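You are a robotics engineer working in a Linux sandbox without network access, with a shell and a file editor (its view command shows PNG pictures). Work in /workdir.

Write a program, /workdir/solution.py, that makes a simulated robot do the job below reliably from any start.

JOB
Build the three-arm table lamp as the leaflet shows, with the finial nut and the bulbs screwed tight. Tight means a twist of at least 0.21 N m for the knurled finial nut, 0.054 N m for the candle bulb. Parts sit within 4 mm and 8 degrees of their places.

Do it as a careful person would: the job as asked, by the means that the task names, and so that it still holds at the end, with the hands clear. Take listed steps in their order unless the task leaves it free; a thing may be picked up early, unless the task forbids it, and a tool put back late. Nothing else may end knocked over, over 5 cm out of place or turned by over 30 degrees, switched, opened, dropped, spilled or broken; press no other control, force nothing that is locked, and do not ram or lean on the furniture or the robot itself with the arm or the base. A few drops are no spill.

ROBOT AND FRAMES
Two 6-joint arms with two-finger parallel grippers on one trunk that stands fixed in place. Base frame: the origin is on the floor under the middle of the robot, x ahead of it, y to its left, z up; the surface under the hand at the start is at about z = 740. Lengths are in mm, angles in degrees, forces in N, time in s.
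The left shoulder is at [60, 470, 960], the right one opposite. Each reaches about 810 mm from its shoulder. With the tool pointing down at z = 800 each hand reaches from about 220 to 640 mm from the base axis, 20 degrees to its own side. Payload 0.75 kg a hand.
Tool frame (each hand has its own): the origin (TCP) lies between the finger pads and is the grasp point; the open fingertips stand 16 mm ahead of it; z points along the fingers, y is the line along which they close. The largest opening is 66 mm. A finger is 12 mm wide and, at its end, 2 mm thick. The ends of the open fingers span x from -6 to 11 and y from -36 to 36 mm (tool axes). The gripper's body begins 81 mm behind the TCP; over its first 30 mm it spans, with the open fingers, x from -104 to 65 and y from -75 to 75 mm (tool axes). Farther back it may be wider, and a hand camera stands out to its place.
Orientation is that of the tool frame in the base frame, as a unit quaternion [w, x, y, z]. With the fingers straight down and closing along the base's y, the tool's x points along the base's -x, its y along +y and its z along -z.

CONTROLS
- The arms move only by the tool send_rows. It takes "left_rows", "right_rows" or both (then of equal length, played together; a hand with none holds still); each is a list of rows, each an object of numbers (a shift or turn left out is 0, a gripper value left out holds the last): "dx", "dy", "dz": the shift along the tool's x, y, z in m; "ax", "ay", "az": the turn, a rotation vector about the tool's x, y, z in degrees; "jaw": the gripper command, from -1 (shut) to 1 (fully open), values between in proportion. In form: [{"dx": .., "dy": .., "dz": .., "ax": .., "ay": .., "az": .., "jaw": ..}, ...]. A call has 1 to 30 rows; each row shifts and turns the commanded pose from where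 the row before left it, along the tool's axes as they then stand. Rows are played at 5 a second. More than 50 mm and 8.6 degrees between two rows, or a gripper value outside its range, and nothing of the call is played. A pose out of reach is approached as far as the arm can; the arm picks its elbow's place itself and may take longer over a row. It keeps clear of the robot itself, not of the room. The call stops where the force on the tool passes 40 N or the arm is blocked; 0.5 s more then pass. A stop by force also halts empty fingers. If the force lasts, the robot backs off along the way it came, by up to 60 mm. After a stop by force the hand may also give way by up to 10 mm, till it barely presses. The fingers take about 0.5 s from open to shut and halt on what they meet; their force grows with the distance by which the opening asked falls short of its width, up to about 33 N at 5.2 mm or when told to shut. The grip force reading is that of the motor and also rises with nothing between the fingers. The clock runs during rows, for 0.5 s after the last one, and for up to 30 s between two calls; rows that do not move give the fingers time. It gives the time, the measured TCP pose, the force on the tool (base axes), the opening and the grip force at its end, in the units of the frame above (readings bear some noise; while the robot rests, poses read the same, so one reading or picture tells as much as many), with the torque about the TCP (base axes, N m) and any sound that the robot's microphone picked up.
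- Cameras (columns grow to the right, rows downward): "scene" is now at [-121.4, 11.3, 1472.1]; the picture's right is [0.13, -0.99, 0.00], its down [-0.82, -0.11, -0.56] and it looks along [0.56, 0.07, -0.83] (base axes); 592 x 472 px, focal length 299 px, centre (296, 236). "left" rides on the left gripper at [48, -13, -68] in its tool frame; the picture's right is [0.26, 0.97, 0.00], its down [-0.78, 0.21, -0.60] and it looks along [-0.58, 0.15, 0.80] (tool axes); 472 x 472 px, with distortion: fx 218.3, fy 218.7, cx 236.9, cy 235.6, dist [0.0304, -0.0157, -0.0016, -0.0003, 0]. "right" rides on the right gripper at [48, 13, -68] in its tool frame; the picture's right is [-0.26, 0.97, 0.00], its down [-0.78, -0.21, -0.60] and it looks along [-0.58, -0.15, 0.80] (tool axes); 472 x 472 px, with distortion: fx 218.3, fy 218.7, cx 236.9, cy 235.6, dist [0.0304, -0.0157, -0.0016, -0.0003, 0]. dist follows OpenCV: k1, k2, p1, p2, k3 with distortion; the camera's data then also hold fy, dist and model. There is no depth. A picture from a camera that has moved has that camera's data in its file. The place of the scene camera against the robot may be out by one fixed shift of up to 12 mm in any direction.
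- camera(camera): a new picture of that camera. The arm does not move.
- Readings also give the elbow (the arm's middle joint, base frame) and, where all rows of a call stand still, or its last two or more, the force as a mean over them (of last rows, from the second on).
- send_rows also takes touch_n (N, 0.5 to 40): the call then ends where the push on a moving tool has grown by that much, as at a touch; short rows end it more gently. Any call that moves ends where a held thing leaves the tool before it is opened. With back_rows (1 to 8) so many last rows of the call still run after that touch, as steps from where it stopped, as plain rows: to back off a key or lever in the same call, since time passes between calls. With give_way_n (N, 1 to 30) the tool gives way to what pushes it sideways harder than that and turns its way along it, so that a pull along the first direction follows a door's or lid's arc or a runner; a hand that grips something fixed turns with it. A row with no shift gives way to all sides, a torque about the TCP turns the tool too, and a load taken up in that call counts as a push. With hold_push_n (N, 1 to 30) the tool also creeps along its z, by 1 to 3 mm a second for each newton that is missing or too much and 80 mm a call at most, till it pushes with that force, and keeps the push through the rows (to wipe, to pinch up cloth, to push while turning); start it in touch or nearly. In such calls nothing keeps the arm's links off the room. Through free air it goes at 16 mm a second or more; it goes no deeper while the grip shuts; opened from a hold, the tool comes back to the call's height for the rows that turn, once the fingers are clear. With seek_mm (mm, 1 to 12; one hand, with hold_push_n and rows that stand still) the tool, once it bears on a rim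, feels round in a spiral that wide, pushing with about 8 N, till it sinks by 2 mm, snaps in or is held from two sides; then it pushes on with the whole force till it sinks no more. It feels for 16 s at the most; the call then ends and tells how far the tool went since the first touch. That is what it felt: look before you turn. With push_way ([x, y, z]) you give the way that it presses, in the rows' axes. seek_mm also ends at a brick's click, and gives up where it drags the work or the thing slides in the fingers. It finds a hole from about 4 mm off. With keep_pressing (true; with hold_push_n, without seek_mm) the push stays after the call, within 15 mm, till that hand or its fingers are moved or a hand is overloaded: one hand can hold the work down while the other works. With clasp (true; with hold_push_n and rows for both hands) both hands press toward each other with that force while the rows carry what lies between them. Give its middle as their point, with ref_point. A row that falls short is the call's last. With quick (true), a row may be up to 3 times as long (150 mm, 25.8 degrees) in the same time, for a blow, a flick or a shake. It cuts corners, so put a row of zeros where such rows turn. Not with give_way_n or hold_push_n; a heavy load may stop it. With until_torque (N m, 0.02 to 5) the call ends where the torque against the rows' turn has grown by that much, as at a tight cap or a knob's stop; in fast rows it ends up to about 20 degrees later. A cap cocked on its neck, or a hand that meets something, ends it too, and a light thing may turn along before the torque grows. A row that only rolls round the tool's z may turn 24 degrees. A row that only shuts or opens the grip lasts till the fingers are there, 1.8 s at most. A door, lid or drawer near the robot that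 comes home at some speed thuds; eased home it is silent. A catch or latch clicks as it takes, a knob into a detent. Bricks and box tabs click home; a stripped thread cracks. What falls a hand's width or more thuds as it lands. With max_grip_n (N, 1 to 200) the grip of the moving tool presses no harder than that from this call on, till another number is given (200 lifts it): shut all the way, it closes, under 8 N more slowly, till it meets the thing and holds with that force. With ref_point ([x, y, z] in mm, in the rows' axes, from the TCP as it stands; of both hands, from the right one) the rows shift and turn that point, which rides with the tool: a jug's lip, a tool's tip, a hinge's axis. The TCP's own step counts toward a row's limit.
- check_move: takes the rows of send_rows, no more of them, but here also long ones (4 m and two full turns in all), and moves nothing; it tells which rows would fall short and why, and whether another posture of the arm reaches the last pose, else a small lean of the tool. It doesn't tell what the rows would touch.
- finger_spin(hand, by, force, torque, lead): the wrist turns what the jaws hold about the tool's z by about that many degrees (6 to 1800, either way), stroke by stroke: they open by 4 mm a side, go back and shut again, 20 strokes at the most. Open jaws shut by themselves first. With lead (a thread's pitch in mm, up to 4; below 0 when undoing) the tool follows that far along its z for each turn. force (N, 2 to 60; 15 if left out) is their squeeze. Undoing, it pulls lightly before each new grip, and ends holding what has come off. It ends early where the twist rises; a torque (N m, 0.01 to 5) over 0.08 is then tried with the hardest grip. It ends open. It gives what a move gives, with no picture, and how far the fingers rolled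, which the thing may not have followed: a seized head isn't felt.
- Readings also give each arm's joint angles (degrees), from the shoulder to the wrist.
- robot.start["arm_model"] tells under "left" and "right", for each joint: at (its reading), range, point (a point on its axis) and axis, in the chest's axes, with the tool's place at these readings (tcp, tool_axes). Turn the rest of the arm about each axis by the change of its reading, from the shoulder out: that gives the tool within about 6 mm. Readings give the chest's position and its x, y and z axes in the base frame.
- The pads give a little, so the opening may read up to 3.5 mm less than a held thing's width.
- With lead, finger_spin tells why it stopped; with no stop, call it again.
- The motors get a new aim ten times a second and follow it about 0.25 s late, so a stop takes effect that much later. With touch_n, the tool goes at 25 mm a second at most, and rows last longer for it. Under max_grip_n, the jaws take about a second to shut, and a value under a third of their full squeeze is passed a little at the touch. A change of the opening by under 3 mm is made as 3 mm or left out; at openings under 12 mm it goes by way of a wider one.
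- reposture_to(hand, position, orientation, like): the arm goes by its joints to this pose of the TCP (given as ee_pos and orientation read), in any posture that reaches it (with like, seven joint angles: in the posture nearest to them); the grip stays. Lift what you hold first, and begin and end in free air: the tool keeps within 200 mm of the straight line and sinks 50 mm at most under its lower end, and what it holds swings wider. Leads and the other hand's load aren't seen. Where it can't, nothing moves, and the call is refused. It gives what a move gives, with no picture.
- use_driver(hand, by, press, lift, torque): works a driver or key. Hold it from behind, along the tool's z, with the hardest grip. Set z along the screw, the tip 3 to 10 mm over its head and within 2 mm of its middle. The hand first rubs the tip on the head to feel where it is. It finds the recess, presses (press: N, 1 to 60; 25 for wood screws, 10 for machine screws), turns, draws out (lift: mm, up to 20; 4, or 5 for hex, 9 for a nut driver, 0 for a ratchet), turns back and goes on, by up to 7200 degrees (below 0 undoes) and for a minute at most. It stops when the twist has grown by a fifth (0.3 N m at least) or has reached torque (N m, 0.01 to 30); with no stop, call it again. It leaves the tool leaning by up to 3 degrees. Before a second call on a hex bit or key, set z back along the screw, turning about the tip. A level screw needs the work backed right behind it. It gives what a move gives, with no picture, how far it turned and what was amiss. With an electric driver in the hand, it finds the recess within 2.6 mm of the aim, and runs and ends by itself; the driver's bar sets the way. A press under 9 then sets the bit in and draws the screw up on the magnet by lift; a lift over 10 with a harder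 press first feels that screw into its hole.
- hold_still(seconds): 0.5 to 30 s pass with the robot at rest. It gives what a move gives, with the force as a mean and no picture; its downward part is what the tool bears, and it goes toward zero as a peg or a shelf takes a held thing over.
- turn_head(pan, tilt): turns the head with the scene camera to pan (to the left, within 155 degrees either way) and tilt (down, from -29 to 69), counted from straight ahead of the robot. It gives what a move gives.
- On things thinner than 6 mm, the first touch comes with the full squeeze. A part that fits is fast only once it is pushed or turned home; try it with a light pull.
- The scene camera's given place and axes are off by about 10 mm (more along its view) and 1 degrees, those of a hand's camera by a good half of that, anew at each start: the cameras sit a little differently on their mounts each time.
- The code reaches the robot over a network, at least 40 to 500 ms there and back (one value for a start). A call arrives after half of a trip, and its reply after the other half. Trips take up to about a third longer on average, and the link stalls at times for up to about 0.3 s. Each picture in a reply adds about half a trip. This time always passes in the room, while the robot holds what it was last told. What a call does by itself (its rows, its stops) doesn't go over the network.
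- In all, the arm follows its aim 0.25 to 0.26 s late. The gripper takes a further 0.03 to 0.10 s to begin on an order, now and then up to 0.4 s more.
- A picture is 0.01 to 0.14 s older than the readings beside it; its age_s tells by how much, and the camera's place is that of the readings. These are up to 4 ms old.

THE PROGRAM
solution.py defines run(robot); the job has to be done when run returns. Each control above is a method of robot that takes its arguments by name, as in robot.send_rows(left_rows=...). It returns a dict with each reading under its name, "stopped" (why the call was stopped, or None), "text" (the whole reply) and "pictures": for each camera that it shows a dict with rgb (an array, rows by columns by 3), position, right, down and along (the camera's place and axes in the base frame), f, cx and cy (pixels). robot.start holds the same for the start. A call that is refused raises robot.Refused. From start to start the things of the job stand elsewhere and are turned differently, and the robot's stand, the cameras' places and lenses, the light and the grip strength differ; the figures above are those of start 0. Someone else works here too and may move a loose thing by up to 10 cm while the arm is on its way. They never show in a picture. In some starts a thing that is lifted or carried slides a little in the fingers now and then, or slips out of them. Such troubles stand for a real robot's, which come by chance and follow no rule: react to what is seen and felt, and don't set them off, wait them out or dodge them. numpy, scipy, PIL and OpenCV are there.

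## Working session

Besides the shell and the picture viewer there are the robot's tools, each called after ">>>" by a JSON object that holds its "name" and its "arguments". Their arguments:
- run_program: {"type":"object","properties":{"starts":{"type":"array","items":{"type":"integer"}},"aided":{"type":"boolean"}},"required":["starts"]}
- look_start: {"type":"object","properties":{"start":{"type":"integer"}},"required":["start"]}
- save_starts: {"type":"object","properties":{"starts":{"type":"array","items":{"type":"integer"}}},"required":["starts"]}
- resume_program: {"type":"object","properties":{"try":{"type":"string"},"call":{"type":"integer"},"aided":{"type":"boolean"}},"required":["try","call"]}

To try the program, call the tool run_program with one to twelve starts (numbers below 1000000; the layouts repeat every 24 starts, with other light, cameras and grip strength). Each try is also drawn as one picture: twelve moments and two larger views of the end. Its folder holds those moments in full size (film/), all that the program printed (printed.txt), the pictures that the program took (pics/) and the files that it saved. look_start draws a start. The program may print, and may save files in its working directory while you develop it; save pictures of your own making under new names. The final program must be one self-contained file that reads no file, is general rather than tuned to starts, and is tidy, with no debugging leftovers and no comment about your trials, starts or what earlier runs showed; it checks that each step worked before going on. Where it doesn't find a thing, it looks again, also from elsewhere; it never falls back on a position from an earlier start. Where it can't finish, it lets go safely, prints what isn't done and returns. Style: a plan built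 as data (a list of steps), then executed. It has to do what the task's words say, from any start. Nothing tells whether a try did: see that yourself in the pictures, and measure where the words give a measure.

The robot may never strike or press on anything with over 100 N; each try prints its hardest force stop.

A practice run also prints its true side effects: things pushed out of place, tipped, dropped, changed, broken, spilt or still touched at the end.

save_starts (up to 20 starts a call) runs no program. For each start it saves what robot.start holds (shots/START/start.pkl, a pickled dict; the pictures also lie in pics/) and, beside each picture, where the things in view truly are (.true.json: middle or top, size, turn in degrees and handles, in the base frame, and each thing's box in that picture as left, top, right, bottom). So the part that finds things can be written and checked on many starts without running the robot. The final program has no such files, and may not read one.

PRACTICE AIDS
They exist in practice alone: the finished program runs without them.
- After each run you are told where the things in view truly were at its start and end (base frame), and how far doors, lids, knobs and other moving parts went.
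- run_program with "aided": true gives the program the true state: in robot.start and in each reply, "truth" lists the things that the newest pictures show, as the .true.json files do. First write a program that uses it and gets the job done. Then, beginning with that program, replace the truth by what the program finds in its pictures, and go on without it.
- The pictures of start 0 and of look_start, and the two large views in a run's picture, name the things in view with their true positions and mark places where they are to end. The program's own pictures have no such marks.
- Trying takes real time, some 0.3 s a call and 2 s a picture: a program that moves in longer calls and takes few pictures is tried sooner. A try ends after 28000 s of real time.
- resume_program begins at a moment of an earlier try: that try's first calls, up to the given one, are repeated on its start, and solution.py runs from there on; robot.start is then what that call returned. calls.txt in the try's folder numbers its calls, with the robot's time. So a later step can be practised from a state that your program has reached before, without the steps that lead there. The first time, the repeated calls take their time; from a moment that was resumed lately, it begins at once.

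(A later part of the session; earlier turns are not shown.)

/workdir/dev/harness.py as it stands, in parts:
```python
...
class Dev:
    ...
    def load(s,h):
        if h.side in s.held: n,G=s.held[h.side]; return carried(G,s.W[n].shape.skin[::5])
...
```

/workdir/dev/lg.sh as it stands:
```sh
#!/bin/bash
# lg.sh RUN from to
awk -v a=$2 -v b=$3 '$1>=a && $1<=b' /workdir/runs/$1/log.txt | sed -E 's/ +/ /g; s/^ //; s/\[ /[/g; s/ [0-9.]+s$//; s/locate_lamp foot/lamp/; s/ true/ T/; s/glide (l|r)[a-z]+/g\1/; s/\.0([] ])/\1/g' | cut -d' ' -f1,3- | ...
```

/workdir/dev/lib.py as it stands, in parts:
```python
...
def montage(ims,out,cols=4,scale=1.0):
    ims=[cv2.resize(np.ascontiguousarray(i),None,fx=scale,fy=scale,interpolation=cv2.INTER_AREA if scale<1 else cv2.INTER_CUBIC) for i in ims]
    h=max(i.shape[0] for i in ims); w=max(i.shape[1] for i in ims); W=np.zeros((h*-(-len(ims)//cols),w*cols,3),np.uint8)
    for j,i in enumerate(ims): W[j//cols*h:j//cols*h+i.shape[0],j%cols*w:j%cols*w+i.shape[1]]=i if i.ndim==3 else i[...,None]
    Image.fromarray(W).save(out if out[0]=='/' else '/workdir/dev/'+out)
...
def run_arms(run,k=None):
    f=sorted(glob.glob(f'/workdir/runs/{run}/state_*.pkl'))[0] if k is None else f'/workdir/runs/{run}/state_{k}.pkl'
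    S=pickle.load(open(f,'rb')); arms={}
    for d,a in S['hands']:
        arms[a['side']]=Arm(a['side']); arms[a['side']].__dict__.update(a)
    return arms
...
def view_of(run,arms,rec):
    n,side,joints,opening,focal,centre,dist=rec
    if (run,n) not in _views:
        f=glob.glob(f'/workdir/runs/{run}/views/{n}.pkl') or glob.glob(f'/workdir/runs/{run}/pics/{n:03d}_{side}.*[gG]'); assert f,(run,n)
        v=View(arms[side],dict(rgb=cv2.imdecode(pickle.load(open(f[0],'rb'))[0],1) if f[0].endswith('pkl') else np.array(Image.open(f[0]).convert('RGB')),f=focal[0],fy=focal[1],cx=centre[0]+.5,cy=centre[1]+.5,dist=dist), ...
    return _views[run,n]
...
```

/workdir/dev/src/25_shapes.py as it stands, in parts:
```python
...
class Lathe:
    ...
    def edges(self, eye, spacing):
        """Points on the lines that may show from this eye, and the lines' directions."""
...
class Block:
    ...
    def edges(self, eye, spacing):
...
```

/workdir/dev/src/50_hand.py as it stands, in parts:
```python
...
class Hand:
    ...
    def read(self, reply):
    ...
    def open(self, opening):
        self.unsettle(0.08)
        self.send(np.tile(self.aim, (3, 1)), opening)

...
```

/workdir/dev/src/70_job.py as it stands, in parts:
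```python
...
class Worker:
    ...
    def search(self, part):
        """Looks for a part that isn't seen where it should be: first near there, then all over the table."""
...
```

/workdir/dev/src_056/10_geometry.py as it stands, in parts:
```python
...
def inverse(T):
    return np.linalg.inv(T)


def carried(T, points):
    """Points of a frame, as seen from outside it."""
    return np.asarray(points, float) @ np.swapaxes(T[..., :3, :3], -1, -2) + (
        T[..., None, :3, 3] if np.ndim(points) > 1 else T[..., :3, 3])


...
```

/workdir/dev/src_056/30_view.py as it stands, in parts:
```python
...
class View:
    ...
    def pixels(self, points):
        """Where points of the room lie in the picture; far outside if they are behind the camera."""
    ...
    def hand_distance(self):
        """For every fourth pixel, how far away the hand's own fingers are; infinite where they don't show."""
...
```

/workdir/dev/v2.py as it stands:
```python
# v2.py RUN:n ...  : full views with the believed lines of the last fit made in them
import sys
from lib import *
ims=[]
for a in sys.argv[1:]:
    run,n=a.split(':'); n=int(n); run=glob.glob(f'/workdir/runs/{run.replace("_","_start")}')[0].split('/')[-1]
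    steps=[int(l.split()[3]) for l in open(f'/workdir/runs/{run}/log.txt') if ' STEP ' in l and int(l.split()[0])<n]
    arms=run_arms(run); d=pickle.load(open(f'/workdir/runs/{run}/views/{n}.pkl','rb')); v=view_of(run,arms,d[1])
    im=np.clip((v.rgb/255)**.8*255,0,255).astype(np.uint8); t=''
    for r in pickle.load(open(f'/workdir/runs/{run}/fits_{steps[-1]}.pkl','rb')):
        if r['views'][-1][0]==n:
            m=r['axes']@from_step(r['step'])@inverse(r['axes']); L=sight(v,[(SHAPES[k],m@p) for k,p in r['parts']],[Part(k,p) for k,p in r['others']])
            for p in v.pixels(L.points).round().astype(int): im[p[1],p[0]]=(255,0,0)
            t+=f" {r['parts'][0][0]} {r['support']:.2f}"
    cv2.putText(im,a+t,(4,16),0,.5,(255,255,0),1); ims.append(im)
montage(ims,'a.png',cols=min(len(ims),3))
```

>>> {"name": "resume_program", "arguments": {"try": "057_start54", "call": 894}}

```text
start 54: the program ran to its end; ended at 1865 s after 9 calls; force stops 0; side effects: none; picture: runs/059_start54/film.png
truly, at the start (base frame, mm): lamp foot middle [510.0, -60.0, 829.0], turned -89.0 degrees; brass stem middle [594.0, -173.0, 767.0], turned -74.0 degrees; china bead middle [594.0, 105.0, 764.0], turned -173.0 degrees; lamp hub middle [444.0, 51.0, 762.0], turned -2.0 degrees; hub cover middle [370.0, -54.0, 756.0], turned -89.0 degrees; lamp arm middle [383.0, -274.0, 800.0], turned -89.0 degrees; drip pan middle [344.0, 176.0, 755.0], turned 167.0 degrees; candle sleeve middle [537.0, 71.0, 763.0], turned 89.0 degrees; tulip shade middle [386.0, 262.0, 783.0], turned -89.0 degrees; lamp arm middle [478.0, -272.0, 800.0], turned -89.0 degrees; drip pan middle [482.0, 178.0, 755.0], turned -89.0 degrees; candle sleeve middle [609.0, -17.0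, 763.0], turned -37.0 degrees; tulip shade middle [575.0, 344.0, 774.0], turned -2.0 degrees; lamp arm middle [573.0, -271.0, 800.0], turned -89.0 degrees; drip pan middle [577.0, 179.0, 755.0], turned -89.0 degrees; candle sleeve middle [427.0, -226.0, 763.0], turned -175.0 degrees
truly, at the end (base frame, mm): lamp foot middle [384.0, -131.0, 829.0], turned -99.0 degrees; brass stem middle [384.0, -131.0, 803.0], turned 110.0 degrees; china bead middle [384.0, -130.0, 836.0], turned -150.0 degrees; lamp hub middle [384.0, -130.0, 864.0], turned -19.0 degrees; hub cover middle [384.0, -131.0, 892.0], turned -54.0 degrees; lamp arm middle [375.0, -67.0, 883.0], turned 97.0 degrees; drip pan middle [479.0, -162.0, 895.0], turned 148.0 degrees; candle sleeve middle [308.0, -196.0, 907.0], turned 48.0 degrees; tulip shade middle [386.0, 263.0, 783.0], turned -89.0 degrees; lamp arm middle [445.0, -151.0, 883.0], turned -19.0 degrees; drip pan middle [370.0, -31.0, 895.0], turned -148.0 degrees; candle sleeve middle [479.0, -162.0, 907.0], turned -2.0 degrees; tulip shade middle [575.0, 344.0, 774.0], turned -2.0 degrees; lamp arm middle [335.0, -172.0, 884.0], turned -139.0 degrees; drip pan middle [308.0, -195.0, 895.0], turned -71.0 degrees; candle sleeve middle [371.0, -32.0, 907.0], turned -178.0 degrees
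start [474.3, -170.6, 947.2] [-7.6, -2.1, 4.5] [-0.06, 0.07, -0.08] 31.6
(0, 0, -4)(0, 0, 0) [473.8, -169.9, 946.1] [-5.6, -0.1, 4.1] [0.02, 0.02, -0.01] 31.9
(0, 0, -4)(0, 0, 0) [474.9, -170.4, 943.1] [-7.6, -3.0, 7.6] [-0.11, 0.14, -0.07] 31.6
(0, 0, 5)(0, 0, 0) [474.9, -170.2, 943.1] [-1.7, -0.4, 4.0] [0.13, 0.01, 0.0] 31.6
open [475.4, -170.1, 942.1] [0.5, 0.0, 1.2] [0.18, -0.02, 0.09] 49.7
```

View /workdir/runs/059_start54/x.png

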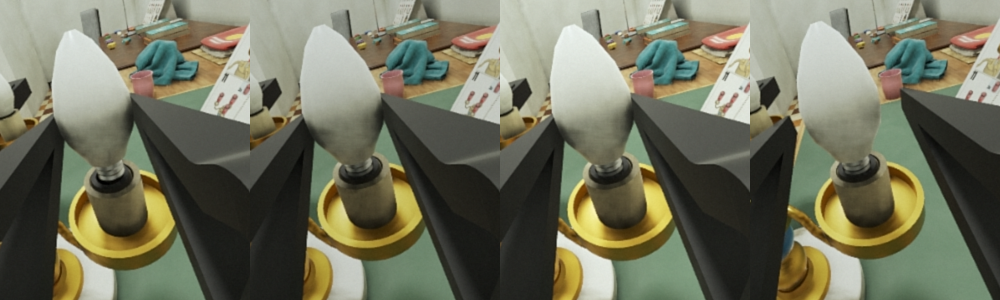

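```bash
cd /workdir/dev; cat > bs2.py <<'E'
import glob,re,sys
import numpy as np
rows=[]
for d in sorted(glob.glob('/workdir/runs/05[3-7]_start*')):
    try: L=open(d+'/log.txt').read().split('\n')
    except: continue
    for i,l in enumerate(L):
        if 'PECK '+sys.argv[1] in l and 'True' in l:
            g=[]
            for x in L[i+1:i+14]:
                if 'PECK' in x or 'locate_lamp' in x: break
                if 'glide' in x: g.append(x)
            f=next((x for x in L[i+1:i+22] if 'find_on_seat' in x or 'PECK' in x),'')
            if 'find_on' not in f or len(g)<3: continue
            g=g[-3]
            z=float(re.search(r'miss \[(.*?)\]',g).group(1).split()[2])-3.5; F=re.search(r'F \[(.*?)\]',g).group(1).split()[2]
            s=float(re.search(r'sup ([\d.]+)',f).group(1)); dz=re.search(r'\[(.*?)\]',f).group(1).split()[2]
            rows.append((round(z,1),float(dz),float(F),s,d[-11:].replace('_start',':')))
rows.sort()
if len(sys.argv)>2: print(' | '.join(f'{r[0]} {r[1]} {r[3]}'+(' '+r[4] if r[3]<.25 else '') for r in rows))
a=np.array([r[:3] for r in rows]); print(sys.argv[1],len(a),np.percentile(a,[0,5,25,50,75,95,100],axis=0).T.round(1).tolist())
E
python3 bs2.py bulb 1; for k in stem bead hub arm cover pan sleeve shade; do python3 bs2.py $k; done; ./lg.sh 057_start50 800 880 | grep -v "lamp\|kept" | cut -c1-110 | head -60
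```

```text
-3.5 -0.9 0.31 | -3.3 -2.0 0.46 | -3.2 -1.8 0.6 | -3.1 -2.7 0.49 | -3.0 -2.8 0.51 | -3.0 -2.2 0.48 | -3.0 -1.7 0.38 | -2.9 -1.9 0.41 | -2.9 -1.0 0.5 | -2.8 -2.0 0.35 | -2.8 -0.7 0.57 | -2.7 -2.0 0.41 | -2.7 -1.7 0.53 | -2.6 -2.5 0.59 | -2.6 -2.2 0.43 | -2.6 -1.8 0.36 | -2.6 -1.7 0.41 | -2.6 -1.7 0.47 | -2.6 -1.4 0.53 | -2.5 -0.6 0.57 | -2.4 -2.0 0.41 | -2.4 -2.0 0.45 | -2.4 -1.8 0.66 | -2.4 -1.4 0.48 | -2.3 -2.2 0.41 | -2.3 -2.1 0.46 | -2.3 -1.9 0.52 | -2.3 -1.7 0.63 | -2.2 -2.6 0.51 | -2.2 -2.5 0.4 | -2.2 -1.0 0.25 | -2.2 -1.0 0.54 | -2.2 -0.8 0.5 | -2.2 -0.4 0.41 | -2.1 -2.3 0.56 | -2.1 0.1 0.33 | -2.0 -2.8 0.63 | -2.0 -2.0 0.46 | -1.9 -1.5 0.53 | -1.9 -1.3 0.27 | -1.8 -2.9 0.47 | -1.8 -2.1 0.4 | -1.8 -1.7 0.33 | -1.8 -1.5 0.55 | -1.8 -1.4 0.39 | -1.7 -2.0 0.39 | -1.7 -1.7 0.61 | -1.7 -1.2 0.45 | -1.7 0.5 0.6 | -1.6 -2.1 0.51 | -1.6 -2.0 0.45 | -1.6 -1.4 0.28 | -1.3 -1.6 0.44 | -1.2 -2.3 0.38 | -1.2 -1.9 0.41 | -1.2 -1.1 0.66 | -1.2 -0.3 0.79 | -1.1 -1.4 0.38 | -0.9 -2.4 0.52 | -0.7 1.5 0.07 057:54 | 0.8 -0.3 0.08 057:48 | 1.0 -2.2 0.71 | 1.1 -1.5 0.08 056:42
bulb 63 [[-3.5, -3.1, -2.6, -2.2, -1.7, -0.7, 1.1], [-2.9, -2.7, -2.1, -1.7, -1.4, -0.3, 1.5], [-5.6, -1.9, 2.2, 3.4, 4.2, 5.7, 7.2]]
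stem 23 [[-2.6, -2.2, -0.5, 0.1, 0.2, 0.5, 0.8], [-0.4, -0.4, -0.4, -0.3, -0.1, 0.1, 0.2], [1.2, 2.0, 3.6, 4.4, 6.8, 8.5, 8.6]]
bead 23 [[-4.5, -2.4, 0.3, 0.5, 1.8, 2.7, 3.0], [-1.0, -0.5, -0.2, 0.7, 0.9, 1.4, 1.4], [1.8, 2.0, 5.6, 7.6, 8.9, 11.1, 12.1]]
hub 23 [[-1.2, -0.7, 0.2, 0.3, 0.6, 1.3, 1.8], [-1.4, -1.3, -0.9, -0.3, 0.2, 0.5, 0.6], [1.1, 2.7, 5.0, 8.2, 9.8, 11.2, 11.8]]
arm 70 [[-2.3, -1.0, -0.2, 0.4, 1.2, 1.9, 5.7], [-1.3, -1.1, -0.6, 0.1, 0.8, 1.5, 1.9], [1.5, 3.3, 7.1, 8.9, 11.0, 12.7, 13.8]]
cover 22 [[-1.3, -0.8, 0.1, 0.5, 0.7, 1.2, 1.5], [-0.3, -0.2, 0.0, 0.4, 0.6, 0.8, 0.8], [0.2, 3.1, 6.2, 7.5, 9.0, 11.1, 11.4]]
pan 66 [[-2.6, -0.8, 0.3, 0.9, 1.6, 2.3, 4.7], [-0.9, -0.3, -0.1, 0.0, 0.3, 1.0, 3.9], [0.4, 2.2, 5.0, 8.1, 10.9, 13.3, 15.6]]
sleeve 66 [[-1.7, -1.2, -0.6, -0.4, 0.2, 0.7, 1.2], [-1.2, -1.1, -0.6, -0.2, 0.1, 0.8, 1.0], [-0.5, 3.0, 5.0, 6.3, 8.6, 11.6, 12.6]]
shade 52 [[-6.1, -0.9, -0.1, 0.8, 1.4, 3.0, 7.8], [-4.4, -1.9, -0.9, -0.1, 0.4, 3.1, 3.5], [1.5, 2.4, 4.5, 5.6, 10.0, 13.2, 13.5]]
800 note_load bulb [0.1 -0.4 0.4 -0 -0.2 0.1] sup 0.71/0.71 n82
801 gr [313.9 -399.4 820.9] miss [-0 0.8 -0.5] 0.5 F [0.5 0.1 -5.2] w 31.0
802 plan bulb held [310.3 -400.4 810] -> [438.6 -141.1 917.1] right lean 97 camera up cost 4 [0 49.5]
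803 swing right 3 [457.1 -130 1009.3] [25 24 115 123 71 34] miss [-1.3 -0.6 1.3]
805 gr [437.1 -152.5 978.5] miss [0.5 1 -0.5] 0.3 F [0.7 0.5 1.2] w 31.0
806 gr [436.7 -152.7 965.6] miss [0.1 0.8 1.6] 0.2 F [-3.2 -0.5 2.5] w 31.0
808 gr [435.8 -153.5 956.8] miss [-0.5 0.7 -0.4] 0.2 F [0.2 0.5 2.7] w 31.0
810 gr [435.4 -154.6 955] miss [-0.8 -0.3 0.9] 0.1 F [1.7 -0.4 2.1] w 31.0
811 gr [435.4 -154.2 950.9] miss [-0.7 0.2 -0.4] 0.3 F [-4.5 -1.2 2.8] w 31.0
812 gr [436.4 -154.6 949.3] miss [0.3 -0.3 0.8] 0.2 F [-4.1 -2.5 2.2] w 31.0
813 gr [435.8 -154.7 946.3] miss [-0.3 -0.4 0.6] 0.4 F [-2.4 -0.2 3.9] w 31.0
813 PECK bulb [0 0] [-0.1 -0.3 -5.9] True
814 gr [436.5 -154 945.8] miss [0.5 0.6 1.8] 0.3 F [-4.1 -1.9 5.9] w 31.0
815 examine bulb [-0.6 -0.1 0.5 -0 1.1 -0.1] sup 0.83/0.83 n112
815 note_load bulb [-0 -0 -0 -0 -0 0] sup 0.47/0.47 n67
816 gr [436.6 -153.6 945.7] miss [0 0.5 0.2] 0.1 F [-1.9 -1.8 2.9] w 31.0
818 gr [419.9 -199.5 937.2] miss [-0.7 1 -1.6] 0.2 F [4.6 1.5 -5] w 49.1
819 find_on_seat bulb [0.2 -0.4 -1.2 -0.9 0.1 -0] sup 0.45/0.45 n78
819 STEP 22 tighten bulb cpu 120
819 stroke bulb right lean 0 arc 280 span [720.7 501.3]
821 swing right 3 [425 -159.2 1016] [41 14 82 -4 69 -138] miss [2.9 -4.6 0.3]
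822 follow_thread bulb [0 0 -0 -0 -0 0] sup 0.71/0.71 n66
823 gr [433.6 -142.3 967.9] miss [-1.2 1.5 0.5] 0.2 F [-7.3 -6.5 -2.6] w 65.9
824 follow_thread bulb [0.1 -0.1 0.1 -0 0 0] sup 0.63/0.63 n74
825 gr [435.8 -144.6 962.5] miss [1 -1.1 0.1] 0.3 F [-1.8 -0.9 1] w 65.9
826 gr [434.9 -144.1 964.3] miss [0.1 -0.6 1.9] 0.2 F [4.8 4.3 -1.1] w 65.9
827 gr [434.3 -143.9 962.8] miss [-0.5 -0.4 0.4] 0 F [0.8 0.8 2.6] w 65.9
828 shut right F [0 -0.7 3.6] w 31.7 11.9
829 twirl right -1 q6 -91 z 962.1 twist 0.01 F [-1.6 -1.5 0.6] w 31.7 miss [-0.2 0.4 0.3]
830 twirl right -1 q6 -45 z 961.5 twist -0.00 F [-7.6 -5.8 -2.5] w 31.7 miss [0.4 0.2 0.1]
831 twirl right -1 q6 2 z 961.1 twist 0.04 F [-8.5 -7 -2.8] w 31.7 miss [1.1 0.1 0.1]
832 twirl right -1 q6 48 z 961.5 twist 0.01 F [8.2 8.7 -1.5] w 31.7 miss [0.5 -0.2 0.9]
833 twirl right -1 q6 95 z 961 twist 0.01 F [9.2 8.3 -0.3] w 31.7 miss [0.2 -0.2 0.8]
834 twirl right -1 q6 142 z 960.9 twist 0.03 F [9 7.5 -0.8] w 31.7 miss [-0.4 0.3 1]
837 twirl right 280 q6 -137 z 968.8 twist -0.02 F [7.7 6.3 0.3] w 47.7
838 follow_thread bulb [0.2 -0 0.1 -0 0 0] sup 0.64/0.64 n73
839 gr [434.1 -143.1 958.4] miss [-0.6 -0.5 -1.8] 0.5 F [1 1.5 2.8] w 47.7
840 gr [433.4 -143.3 959] miss [-1.3 -0.7 -1.2] 0.6 F [3.3 1.8 -1.2] w 47.7
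841 gr [433.9 -142.8 961.4] miss [-0.8 -0.2 1.2] 0.4 F [-0.5 0.2 -2.8] w 47.7
842 shut right F [6 6.4 0.4] w 31.7 12.3
843 twirl right -1 q6 -91 z 961 twist -0.02 F [-4.3 -3.8 1.2] w 31.7 miss [0.6 -0.6 -0.5]
844 twirl right -1 q6 -45 z 960.2 twist 0.02 F [-6.9 -5.9 0.1] w 31.7 miss [1 -1 -1]
845 twirl right -1 q6 2 z 960 twist -0.03 F [-5.8 -5 0.4] w 31.7 miss [1 -1.5 -0.8]
846 twirl right -1 q6 48 z 960.7 twist -0.00 F [7.8 4.8 0.2] w 31.7 miss [0.1 -1.3 0.3]
847 twirl right -1 q6 95 z 959.6 twist 0.03 F [4.5 3.4 0.5] w 31.7 miss [0.4 -0.8 -0.5]
848 twirl right -1 q6 141 z 959.6 twist 0.05 F [7.9 5.7 0] w 31.7 miss [-0 -0.8 -0.1]
851 twirl right 280 q6 -138 z 959.8 twist -0.00 F [5.6 6.1 1.1] w 47.7
852 follow_thread bulb [0.1 -0 0.1 -0 0 0] sup 0.62/0.62 n70
853 gr [434.6 -142.4 955] miss [-0.2 -0.4 -3.2] 0.6 F [-6.8 -6.1 -1.4] w 47.7
854 gr [434.4 -141.8 957.4] miss [-0.4 0.1 -0.8] 0.4 F [5 4.8 -1.3] w 47.7
855 shut right F [5.7 5.3 -0.1] w 31.7 10.7
856 twirl right -1 q6 -91 z 956.6 twist 0.03 F [-8.1 -5.9 0] w 31.7 miss [0.8 0.5 -0.9]
857 twirl right -1 q6 -44 z 956.4 twist 0.03 F [-7.1 -5.7 0.6] w 31.7 miss [0.7 -0 -0.7]
858 twirl right -1 q6 2 z 956.1 twist 0.03 F [2.9 4.2 0.1] w 31.7 miss [0.1 0.3 -0.7]
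859 twirl right -1 q6 48 z 956.2 twist -0.00 F [5.1 5.8 -0.2] w 31.7 miss [-0.4 0 -0.2]
860 twirl right -1 q6 95 z 956.1 twist 0.02 F [7.5 6 -1] w 31.7 miss [-0.4 0.2 0.1]
861 twirl right -1 q6 142 z 955.6 twist 0.02 F [4.1 3.1 0.2] w 31.7 miss [-0.2 -1 -0]
864 twirl right 280 q6 -137 z 954.9 twist -0.01 F [8.8 8.9 0.9] w 47.7
865 follow_thread bulb [0.1 -0.1 0.1 -0 0 0] sup 0.63/0.63 n71
866 gr [431.6 -142.7 955.8] miss [-2.4 0.3 0.1] 0.6 F [2.4 1.4 -1.8] w 47.7
```

```bash
cd /workdir/dev; ./lg.sh 057_start45 302 340 | cut -c1-130; export OPENBLAS_NUM_THREADS=1;  python3 v2.py 057_45:312 057_45:317 057_45:322 057_45:443 057_45:466 057_45:496
```

```text
302 lamp [0.2 0.1 0.3 -0.2 -0.3 -0.4] sup 0.57/0.57 n476 T [416 -128 829] tilt 0 err [4.1 0.6 0.3]
302 find_on_seat hub [-0.2 0.2 0.6 -0.1 -0.5 -0] sup 0.54/0.54 n153 T [416 -128 864] tilt 0 relerr [-0.1 0.3 0.6]
302 STEP 6 mount arm 1 cpu 77
302 plan arm loose [438 -261.7 801.4] -> [415.6 -109.8 878.3] right lean 5 camera up cost 6 [27 27]
304 swing left 1 [303.4 466.5 1076.3] [0 -22 109 0 93 0] miss [1.6 0.2 -6.7]
305 swing right 1 [435.2 -219.2 883.4] [31 22 94 6 62 119] miss [-2.8 10.1 5.6]
306 locate arm [-0 -1 -0.4 0.1 -0 -0.5] sup 0.41/0.41 n219 T [433 -262 800] tilt 2 relerr [1 -1.4 -0]
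307 gr [439.1 -229 842.5] miss [1 -2.6 0.5] 0.1 F [0.3 -0.6 3.3] w 26.6
308 locate arm [0 0 -0.1 0.1 -0.1 0] sup 0.40/0.39 n464 T [433 -262 800] tilt 2 relerr [1 -1.4 0.3]
309 gr [437.7 -224.8 822.3] miss [-0.3 -0.7 -0.1] 0.1 F [1.6 -0.2 2.1] w 26.6
310 locate arm [0.1 0.3 0.9 0.1 -0.2 0.1] sup 0.38/0.37 n712 T [433 -262 800] tilt 2 relerr [1.1 -1.1 1.1]
311 gr [436.9 -222.2 812.7] miss [-0.9 0.5 -0.8] 0.3 F [0.5 0.3 2.4] w 26.6
312 shut right F [1.3 0 3.1] w 11 33.0
313 note_load arm [0.4 -0.1 0.2 -0 -0.1 0] sup 0.12/0.16 n31 T [432 -262 800] tilt 2 relerr [1.6 -0.5 0.9]
313 kept arm 0.27 19
314 gr [436.2 -221.2 857.8] miss [-1 0.8 0.3] 0.3 F [1.2 0.9 -4.4] w 11.0
315 kept arm 0.69 19
315 examine arm [-1 0 0.4 -0 -4.5 0] sup 0.23/0.23 n19 T [431 -261 845] tilt 2 relerr [1.6 -1.7 3.8]
315 note_load arm [-0 0 0 -0 -0.1 0] sup 0.10/0.17 n28 T [431 -261 845] tilt 2 relerr [1.6 -1.7 3.9]
315 kept arm 0.23 18
315 plan arm held [436.6 -261.9 849.1] -> [415.6 -109.8 878.3] right lean 10 camera up cost 7 [0 27]
317 swing right 3 [371.6 -59.4 948.1] [56 40 52 -8 97 -46] miss [1.5 0.2 1.1]
318 kept arm 0.84 18
318 lamp [-0.2 -0.5 -0.3 -0 -0.3 0.3] sup 0.58/0.58 n483 T [416 -128 829] tilt 0 err [4.2 0.3 -0.3]
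318 locate_lamp hub [0 0.1 0.1 -0 -0.1 0.1] sup 0.57/0.57 n156 T [416 -128 864] tilt 0 relerr [0.2 0.2 0.1]
319 gr [414.1 -105.1 943.8] miss [0.3 -1.1 1.2] 0.2 F [8.4 9.4 -0.2] w 11.0
320 gr [414.6 -104.2 926.2] miss [0.9 -0.2 -1.4] 0.3 F [1.3 1.6 1.4] w 11.0
321 kept arm 0.84 18
321 lamp [0.1 0.2 -0.2 -0.1 -0.3 -0.1] sup 0.61/0.67 n734 T [416 -128 829] tilt 0 err [4.2 0.5 -0.2]
321 locate_lamp hub [0 0.1 0.2 0.1 0 -0.1] sup 0.56/0.59 n251 T [416 -128 864] tilt 0 relerr [0.2 0.2 0.2]
322 gr [413 -104.1 919.9] miss [-0.9 -0.3 0.2] 0.3 F [-0.2 -0.4 1.4] w 11.0
323 kept arm 0.83 18
323 lamp [0.1 -0.4 -0.4 0 -0.2 0.2] sup 0.59/0.60 n738 T [416 -128 829] tilt 0 err [4.4 0.3 -0.4]
323 locate_lamp hub [-0.1 0.3 0.2 -0.1 -0.1 -0.4] sup 0.52/0.47 n251 T [416 -128 864] tilt 0 relerr [0.1 0.4 0.2]
324 gr [413.7 -104.5 916.3] miss [-0.4 -0.9 -0.8] 0.3 F [-1.2 -2.9 -0.6] w 11.0
325 gr [414.1 -104.4 914.4] miss [0 -0.7 0.1] 0.1 F [1.9 0.8 2.3] w 11.0
326 gr [414.1 -104 914.4] miss [0 -0.3 2.9] 0.1 F [-2.2 -2.7 6] w 11.0
327 gr [414.8 -103.5 914.2] miss [0.7 0.2 5.5] 0.2 F [0 0.6 11.2] w 11.0
327 PECK arm [0 0] [0.8 0.2 -0.3] False
328 gr [413.2 -104 928.3] miss [-0.3 0.2 0.8] 0.4 F [2 1.7 -3.7] w 11.0
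329 gr [413.6 -103.9 920.2] miss [0 0.2 0.7] 0.3 F [1.1 0.1 1.3] w 11.0
330 gr [414.4 -104 920.3] miss [0.8 0.1 2.9] 0.3 F [5.8 7 -0.4] w 11.0
331 gr [413.8 -104.6 914.2] miss [0.2 -0.4 -0.4] 0.2 F [1.9 2.1 5.5] w 11.0
332 gr [414.2 -104.1 914] miss [0.6 0.1 2.2] 0.2 F [2.6 3 10.8] w 11.0
333 gr [414.1 -102.9 913.5] miss [0.5 1.3 4.4] 0.5 F [3.4 3.8 10.5] w 11.0
333 PECK arm [-0.5 -0.5] [0.1 0.9 -1.1] False
334 gr [413 -105.2 926.9] miss [-0.8 -0.5 -0.6] 0.1 F [2.1 1.2 -4.4] w 11.0
335 gr [414.4 -104.8 920.3] miss [0.6 -0.2 0.8] 0.2 F [0.8 0.4 1.1] w 11.0
336 gr [414.1 -105.1 917.5] miss [0.3 -0.5 -0] 0.2 F [-0.8 -0.7 1.6] w 11.0
337 gr [414.2 -105 913.8] miss [0.4 -0.3 -0.9] 0.2 F [1.2 2.5 3.6] w 11.0
338 gr [414.4 -104.5 913.7] miss [0.6 0.2 1.8] 0.4 F [3.7 4.6 9.7] w 11.0
339 gr [414.4 -104.3 913.7] miss [0.6 0.4 4.5] 0.6 F [2.4 4.5 12.1] w 11.0
339 PECK arm [-0.2 -1] [0.5 -0.5 -0.9] False
340 gr [414.2 -105.1 927.2] miss [0.8 -0.4 -0.4] 0.2 F [2.8 3.6 -2.8] w 11.0Traceback (most recent call last):
  File "/workdir/dev/v2.py", line 8, in <module>
    arms=run_arms(run); d=pickle.load(open(f'/workdir/runs/{run}/views/{n}.pkl','rb')); v=view_of(run,arms,d[1])
                                      ~~~~^^^^^^^^^^^^^^^^^^^^^^^^^^^^^^^^^^^^^^^^^^^
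FileNotFoundError: [Errno 2] No such file or directory: '/workdir/runs/057_start45/views/312.pkl'
```

View /workdir/dev/a.png

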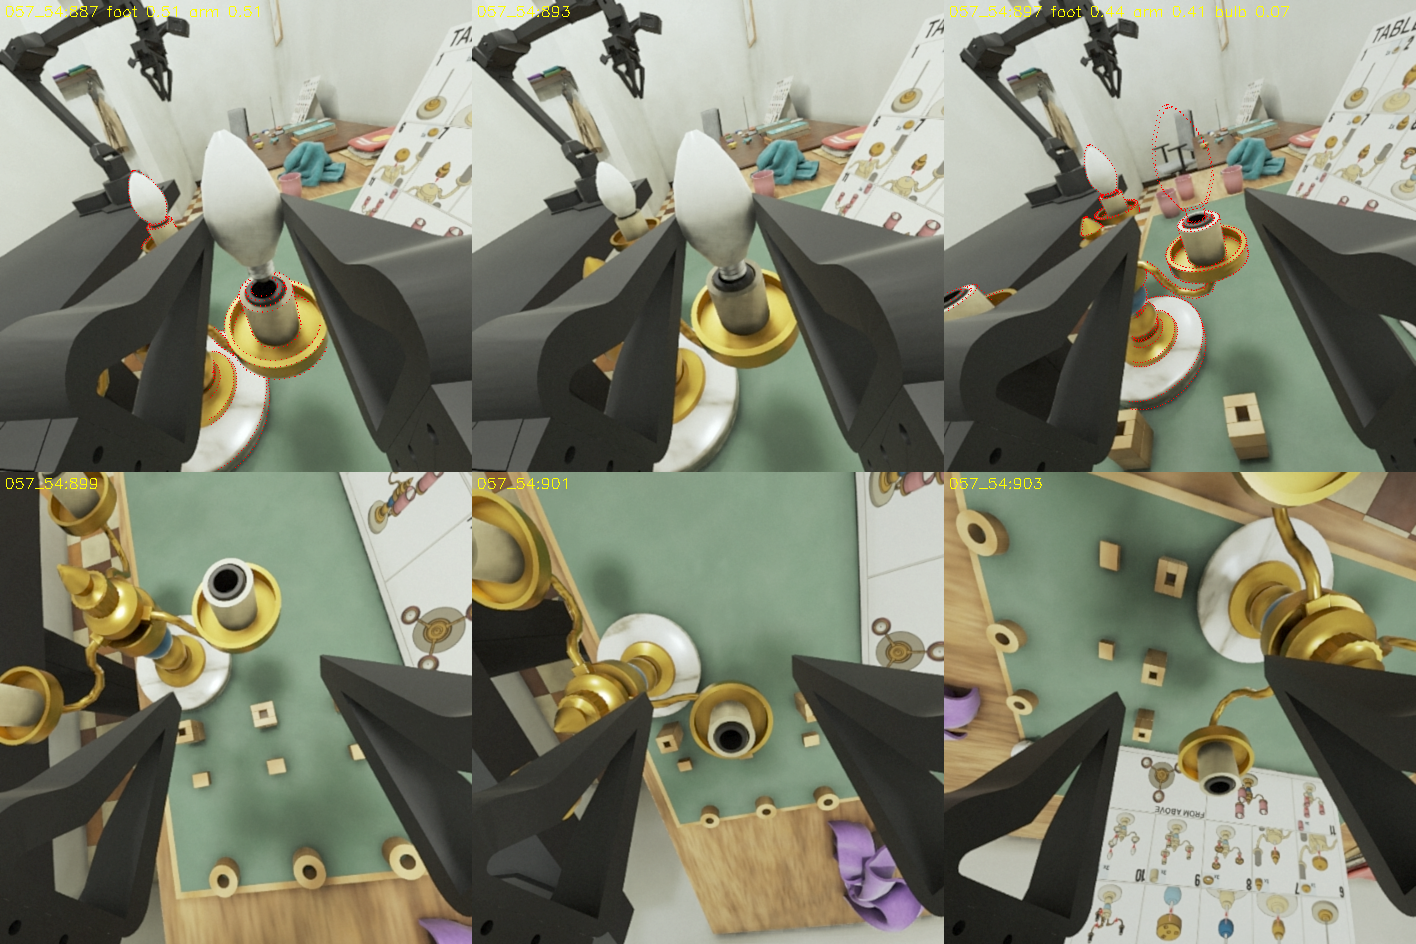

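```bash
cd /workdir/dev; export OPENBLAS_NUM_THREADS=1; ls ../runs/057_start45/views | sed 's/.pkl//' | sort -n | awk '$1>305 && $1<500' | tr '\n' ' '; python3 v2.py 057_45:313 057_45:315 057_45:323 057_45:496
```

```text
306 308 310 313 315 318 321 323 341 343 363 365 382 384 403 405 424 426 449 452 454 456 458 461 464 466 482 492 496 498 
```

```bash
cd /workdir/dev; export OPENBLAS_NUM_THREADS=1; python3 v2.py 057_45:313 057_45:315 057_45:323 057_45:426 057_45:466 057_45:492
```

```text
(no output)
```

View /workdir/dev/a.png

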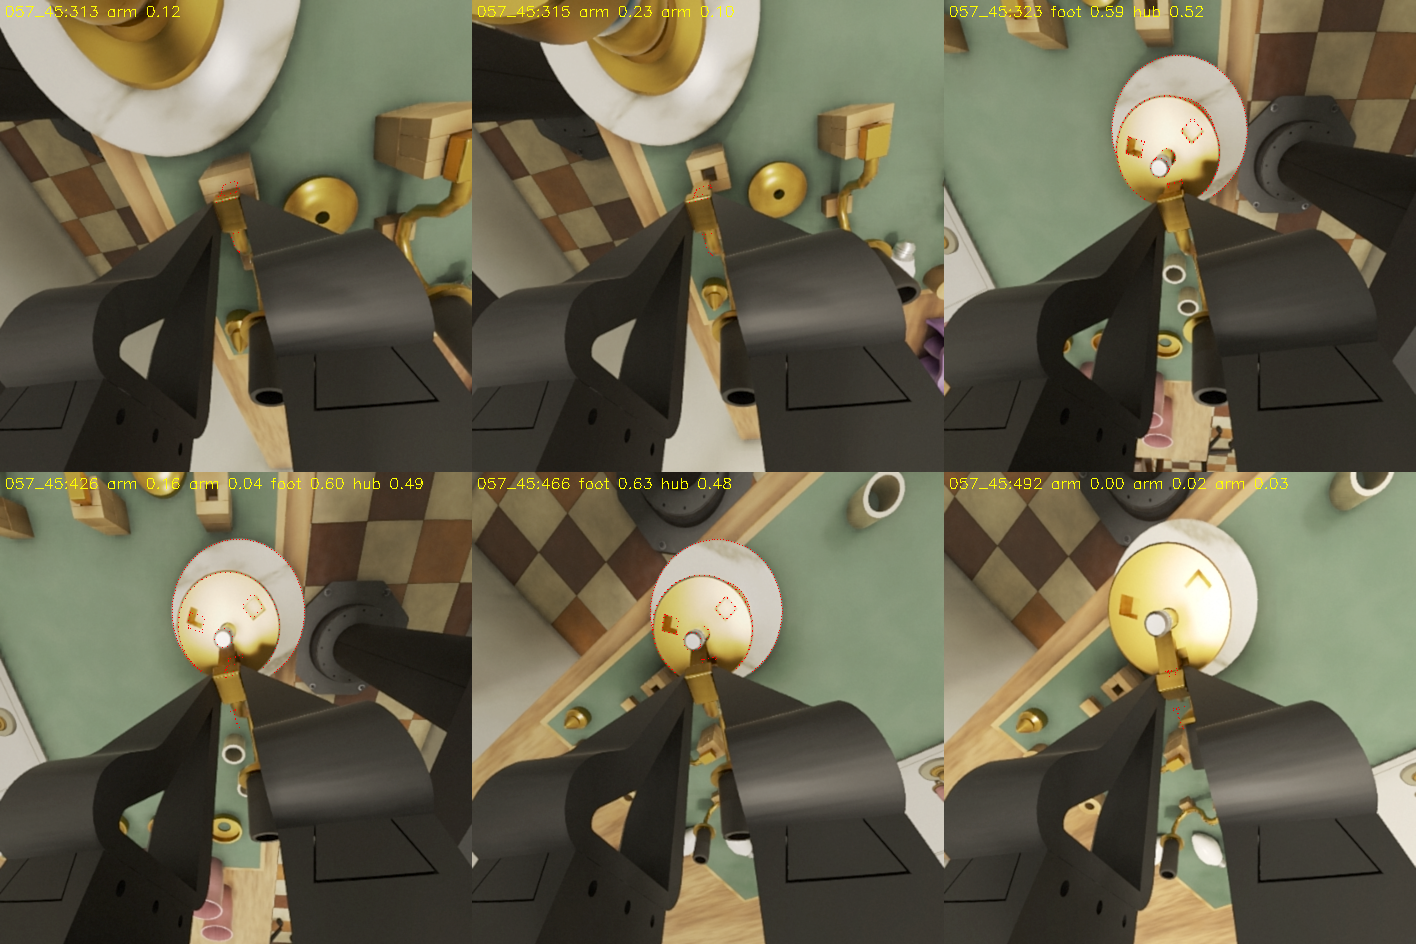

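```bash
cd /workdir/dev; export OPENBLAS_NUM_THREADS=1; grep -n "FINGER" -A6 src/20_arm.py src/45_room.py | head -70; cat > t27.py <<'E'
import sys
from lib import *
ims=[]
for a in sys.argv[1:]:
    run,n=a.split(':'); n=int(n); run=run.replace("_","_start")
    arms=run_arms(run); d=pickle.load(open(f'/workdir/runs/{run}/views/{n}.pkl','rb')); v=view_of(run,arms,d[1])
    im=np.clip((v.rgb/255)**.6*255,0,255).astype(np.uint8)
    m=cv2.resize(np.isfinite(v.hand_distance()).astype(np.uint8),None,fx=4,fy=4,interpolation=0)[:472,:472]
    e=m!=cv2.erode(m,np.ones((3,3))); im[e]=(0,255,255)
    steps=[int(l.split()[3]) for l in open(f'/workdir/runs/{run}/log.txt') if ' STEP ' in l and int(l.split()[0])<n]
    for r in pickle.load(open(f'/workdir/runs/{run}/fits_{steps[-1]}.pkl','rb')):
        if r['views'][-1][0]==n and r['who']=='note_load':
            k,p=r['parts'][0]; pts=carried(p,SHAPES[k].edges(carried(inverse(p),v.eye),1.5)[0])
            for q in v.pixels(pts).round().astype(int):
                if (q>=0).all() and (q<472).all(): im[q[1],q[0]]=(255,0,0)
    ims.append(im[150:,130:380])
montage(ims,'a.png',cols=len(ims),scale=1.6)
E
grep -h "note_load arm" ../runs/057_start4[4-9]/log.txt | awk '{print $1,$(NF-13),$(NF-12),$(NF-11),$(NF-10)}' | head -0; for s in 44 46 47 48 49 50; do echo $s $(grep "note_load arm" ../runs/057_start$s/log.txt | sed -E 's/^ *([0-9]+).*sup ([0-9.]+).* (n[0-9]+).*/\1:\2:\3/'); done
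```

```text
src/20_arm.py:9:FINGER = np.array([[16.3, -1.5, 8.4, 0, 2.1], [0, -6.5, 12, 1, 7.5], [-20, -13.8, 16.2, 3.1, 17.4],
src/20_arm.py-10-                   [-40, -21.6, 21, 5.4, 24.2], [-50, -26, 28.5, 6, 25.5], [-80, -28, 29, 6, 27]])
src/20_arm.py-11-
src/20_arm.py-12-
src/20_arm.py-13-def finger_walls(upper, lower):
src/20_arm.py-14-    """The planes round the finger between two cross sections, as normals and offsets."""
src/20_arm.py-15-    slope = (upper - lower)[1:] / (upper[0] - lower[0])
--
src/20_arm.py:21:FINGER_WALLS = [finger_walls(*pair) for pair in zip(FINGER, FINGER[1:])]
src/20_arm.py-22-
src/20_arm.py-23-
src/20_arm.py-24-class Arm:
src/20_arm.py-25-    """One arm's kinematics.  The motors' readings are off; `errors` holds what the calibration found."""
src/20_arm.py-26-
src/20_arm.py-27-    # Spread of the errors: six joint offsets, the camera's shift and turn, the arm's shift and lean on its stand.
--
src/45_room.py:13:FINGER_CORNERS = np.vstack([corners_of((x0, y0, z), (x1, y1, z)) for z, x0, x1, y0, y1 in FINGER])
src/45_room.py:14:FINGER_PLANES = np.unique(ConvexHull(FINGER_CORNERS).equations.round(4), axis=0).astype(np.float32)
src/45_room.py-15-BODY_ALLOWANCE, LINK_RADIUS = 2.0, 45.0
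src/45_room.py-16-
src/45_room.py-17-
src/45_room.py-18-def hand_gap(local, opening):
src/45_room.py-19-    """How far points of the tool frame are from the hand, at least."""
src/45_room.py-20-    local = local.astype(np.float32)
--
src/45_room.py:22:    gap = (np.tensordot(FINGER_PLANES[:, :3], mirrored, 1).T + FINGER_PLANES[:, 3]).T.max(0)
src/45_room.py-23-    for low, high in HAND_BOXES.astype(np.float32):
src/45_room.py-24-        beyond = [np.maximum(low[k] - local[..., k], local[..., k] - high[k]) for k in range(3)]
src/45_room.py-25-        gap = np.minimum(gap, np.maximum.reduce(beyond) - BODY_ALLOWANCE)
src/45_room.py-26-    return gap
src/45_room.py-27-
src/45_room.py-28-
--
src/45_room.py:30:    finger = FINGER_CORNERS + [0, opening / 2, 0]
src/45_room.py-31-    return np.vstack([finger, finger * [1, -1, 1], HAND_CORNERS + [0, 0, BODY_ALLOWANCE]])
src/45_room.py-32-
src/45_room.py-33-
src/45_room.py-34-def body_gap(points):
src/45_room.py-35-    """How far the points are from the robot's platform and mast."""
src/45_room.py-36-    x, y, z = np.moveaxis(points, -1, 0)
44 220:0.31:n36 248:0.45:n35 292:0.29:n26
46 302:0.35:n158 330:0.35:n160 350:0.42:n132 364:0.33:n162 369:0.35:n154
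47 318:0.33:n91 334:0.48:n77 348:0.41:n86 376:0.60:n86
48 269:0.42:n190 285:0.55:n176 298:0.63:n78 327:0.49:n79
49 303:0.45:n75 331:0.55:n76 360:0.07:n26
50 251:0.42:n83 279:0.44:n84 306:0.45:n83
```

```bash
cd /workdir/dev; export OPENBLAS_NUM_THREADS=1; python3 t27.py 057_45:313 057_49:360 057_44:248 057_47:318 057_46:330
```

```text
(no output)
```

View /workdir/dev/a.png

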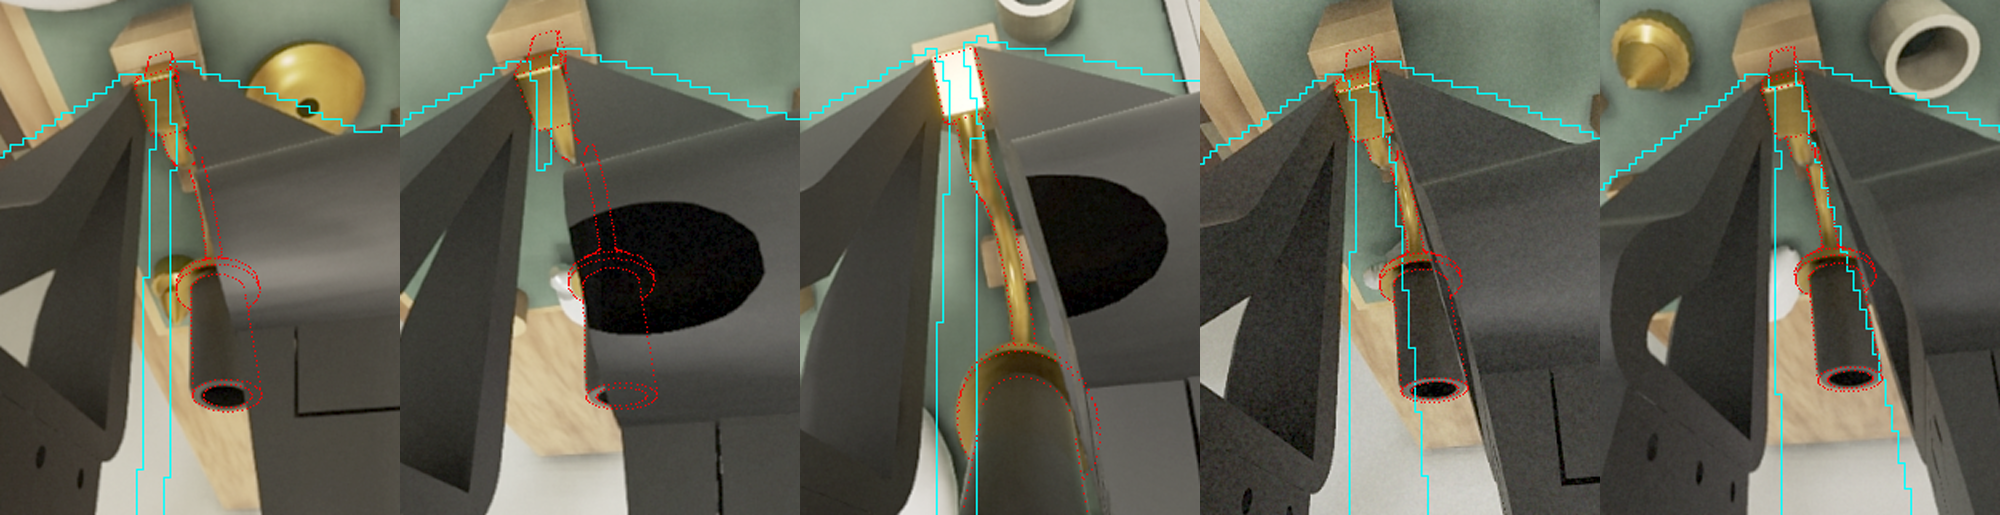

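```bash
cd /workdir/dev; export OPENBLAS_NUM_THREADS=1; cp -r src src_057; sed -n 1,22p src/20_arm.py; cat t24.py | head -30; sed -i 's/\[-40, -21.6, 21, 5.4, 24.2\], \[-50, -26, 28.5, 6, 25.5\], \[-80, -28, 29, 6, 27\]/[-40, -21.6, 21, 6.3, 24.2], [-50, -26, 28.5, 8, 25.5], [-80, -28, 29, 12, 27]/' src/20_arm.py; python3 t27.py 057_45:313 057_49:360 057_44:248 057_47:318 057_46:330
```

```text
# ------------------------------------------------------------------ the arms

UPPER_ARM, FOREARM, HAND, CRANK = 305.94, 300.0, 199.7, 11.31
JOINT_RANGE = np.array([[-104, -74, 18, -154, 8, -172], [114, 69, 174, 154, 125, 172]], float)
FLANGE_TO_TOOL = shift(HAND, 0, 0) @ spin(Y, 90)

# A finger's cross sections in the tool frame: z, x from and to, y from and to beyond half the opening.
FINGER = np.array([[16.3, -1.5, 8.4, 0, 2.1], [0, -6.5, 12, 1, 7.5], [-20, -13.8, 16.2, 3.1, 17.4],
                   [-40, -21.6, 21, 5.4, 24.2], [-50, -26, 28.5, 6, 25.5], [-80, -28, 29, 6, 27]])


def finger_walls(upper, lower):
    """The planes round the finger between two cross sections, as normals and offsets."""
    slope = (upper - lower)[1:] / (upper[0] - lower[0])
    normals = np.array([[-1, 0, slope[0]], [1, 0, -slope[1]], [0, -1, slope[2]], [0, 1, -slope[3]], UP, -UP])
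    offsets = np.r_[upper[1:] * [-1, 1, -1, 1] + normals[:4, Z] * upper[0], upper[0], -lower[0]]
    return normals, offsets


FINGER_WALLS = [finger_walls(*pair) for pair in zip(FINGER, FINGER[1:])]

import re,glob,collections,numpy as np
S=collections.defaultdict(list); W=collections.defaultdict(list)
for r in sorted(glob.glob('/workdir/runs/05[036]_*')):
    L=open(r+'/log.txt').read().split('\n'); tag=r.split('/')[-1].replace('_start','_')
    for i,l in enumerate(L):
        w=l.split()
        if len(w)>4 and w[2]=='note_load':
            s=float(re.search(r'sup ([0-9.]+)',l)[1]); n=int((re.search(r' n(\d+)',l) or [0,0])[1]); first=' shut ' in L[i-1]
            S[w[3],first].append((s,n,f'{tag}:{w[0]}'))
            if first:
                w0=float(L[i-1].split(' w ')[1].split()[0]); ws=[]
                for m in L[i+1:]:
                    if ' glide ' in m:
                        x=float(m.split(' w ')[1]); 
                        if x>w0+4: break
                        ws.append(x)
                    if 'TROUBLE' in m: break
                if ws: W[w[3]].append((round(min(ws)-w0,1),w0,f'{tag}:{w[0]}'))
for k in sorted(S):
    a=sorted(S[k]); print(k,len(a),np.round(np.percentile([x[0] for x in a],[5,25,50,90]),2),[x for x in a[:9] if x[0]<.27])
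for k in W: print(k,np.round(np.percentile([x[1] for x in W[k]],[0,5,50,95,100]),1),sorted(W[k])[:5])
```

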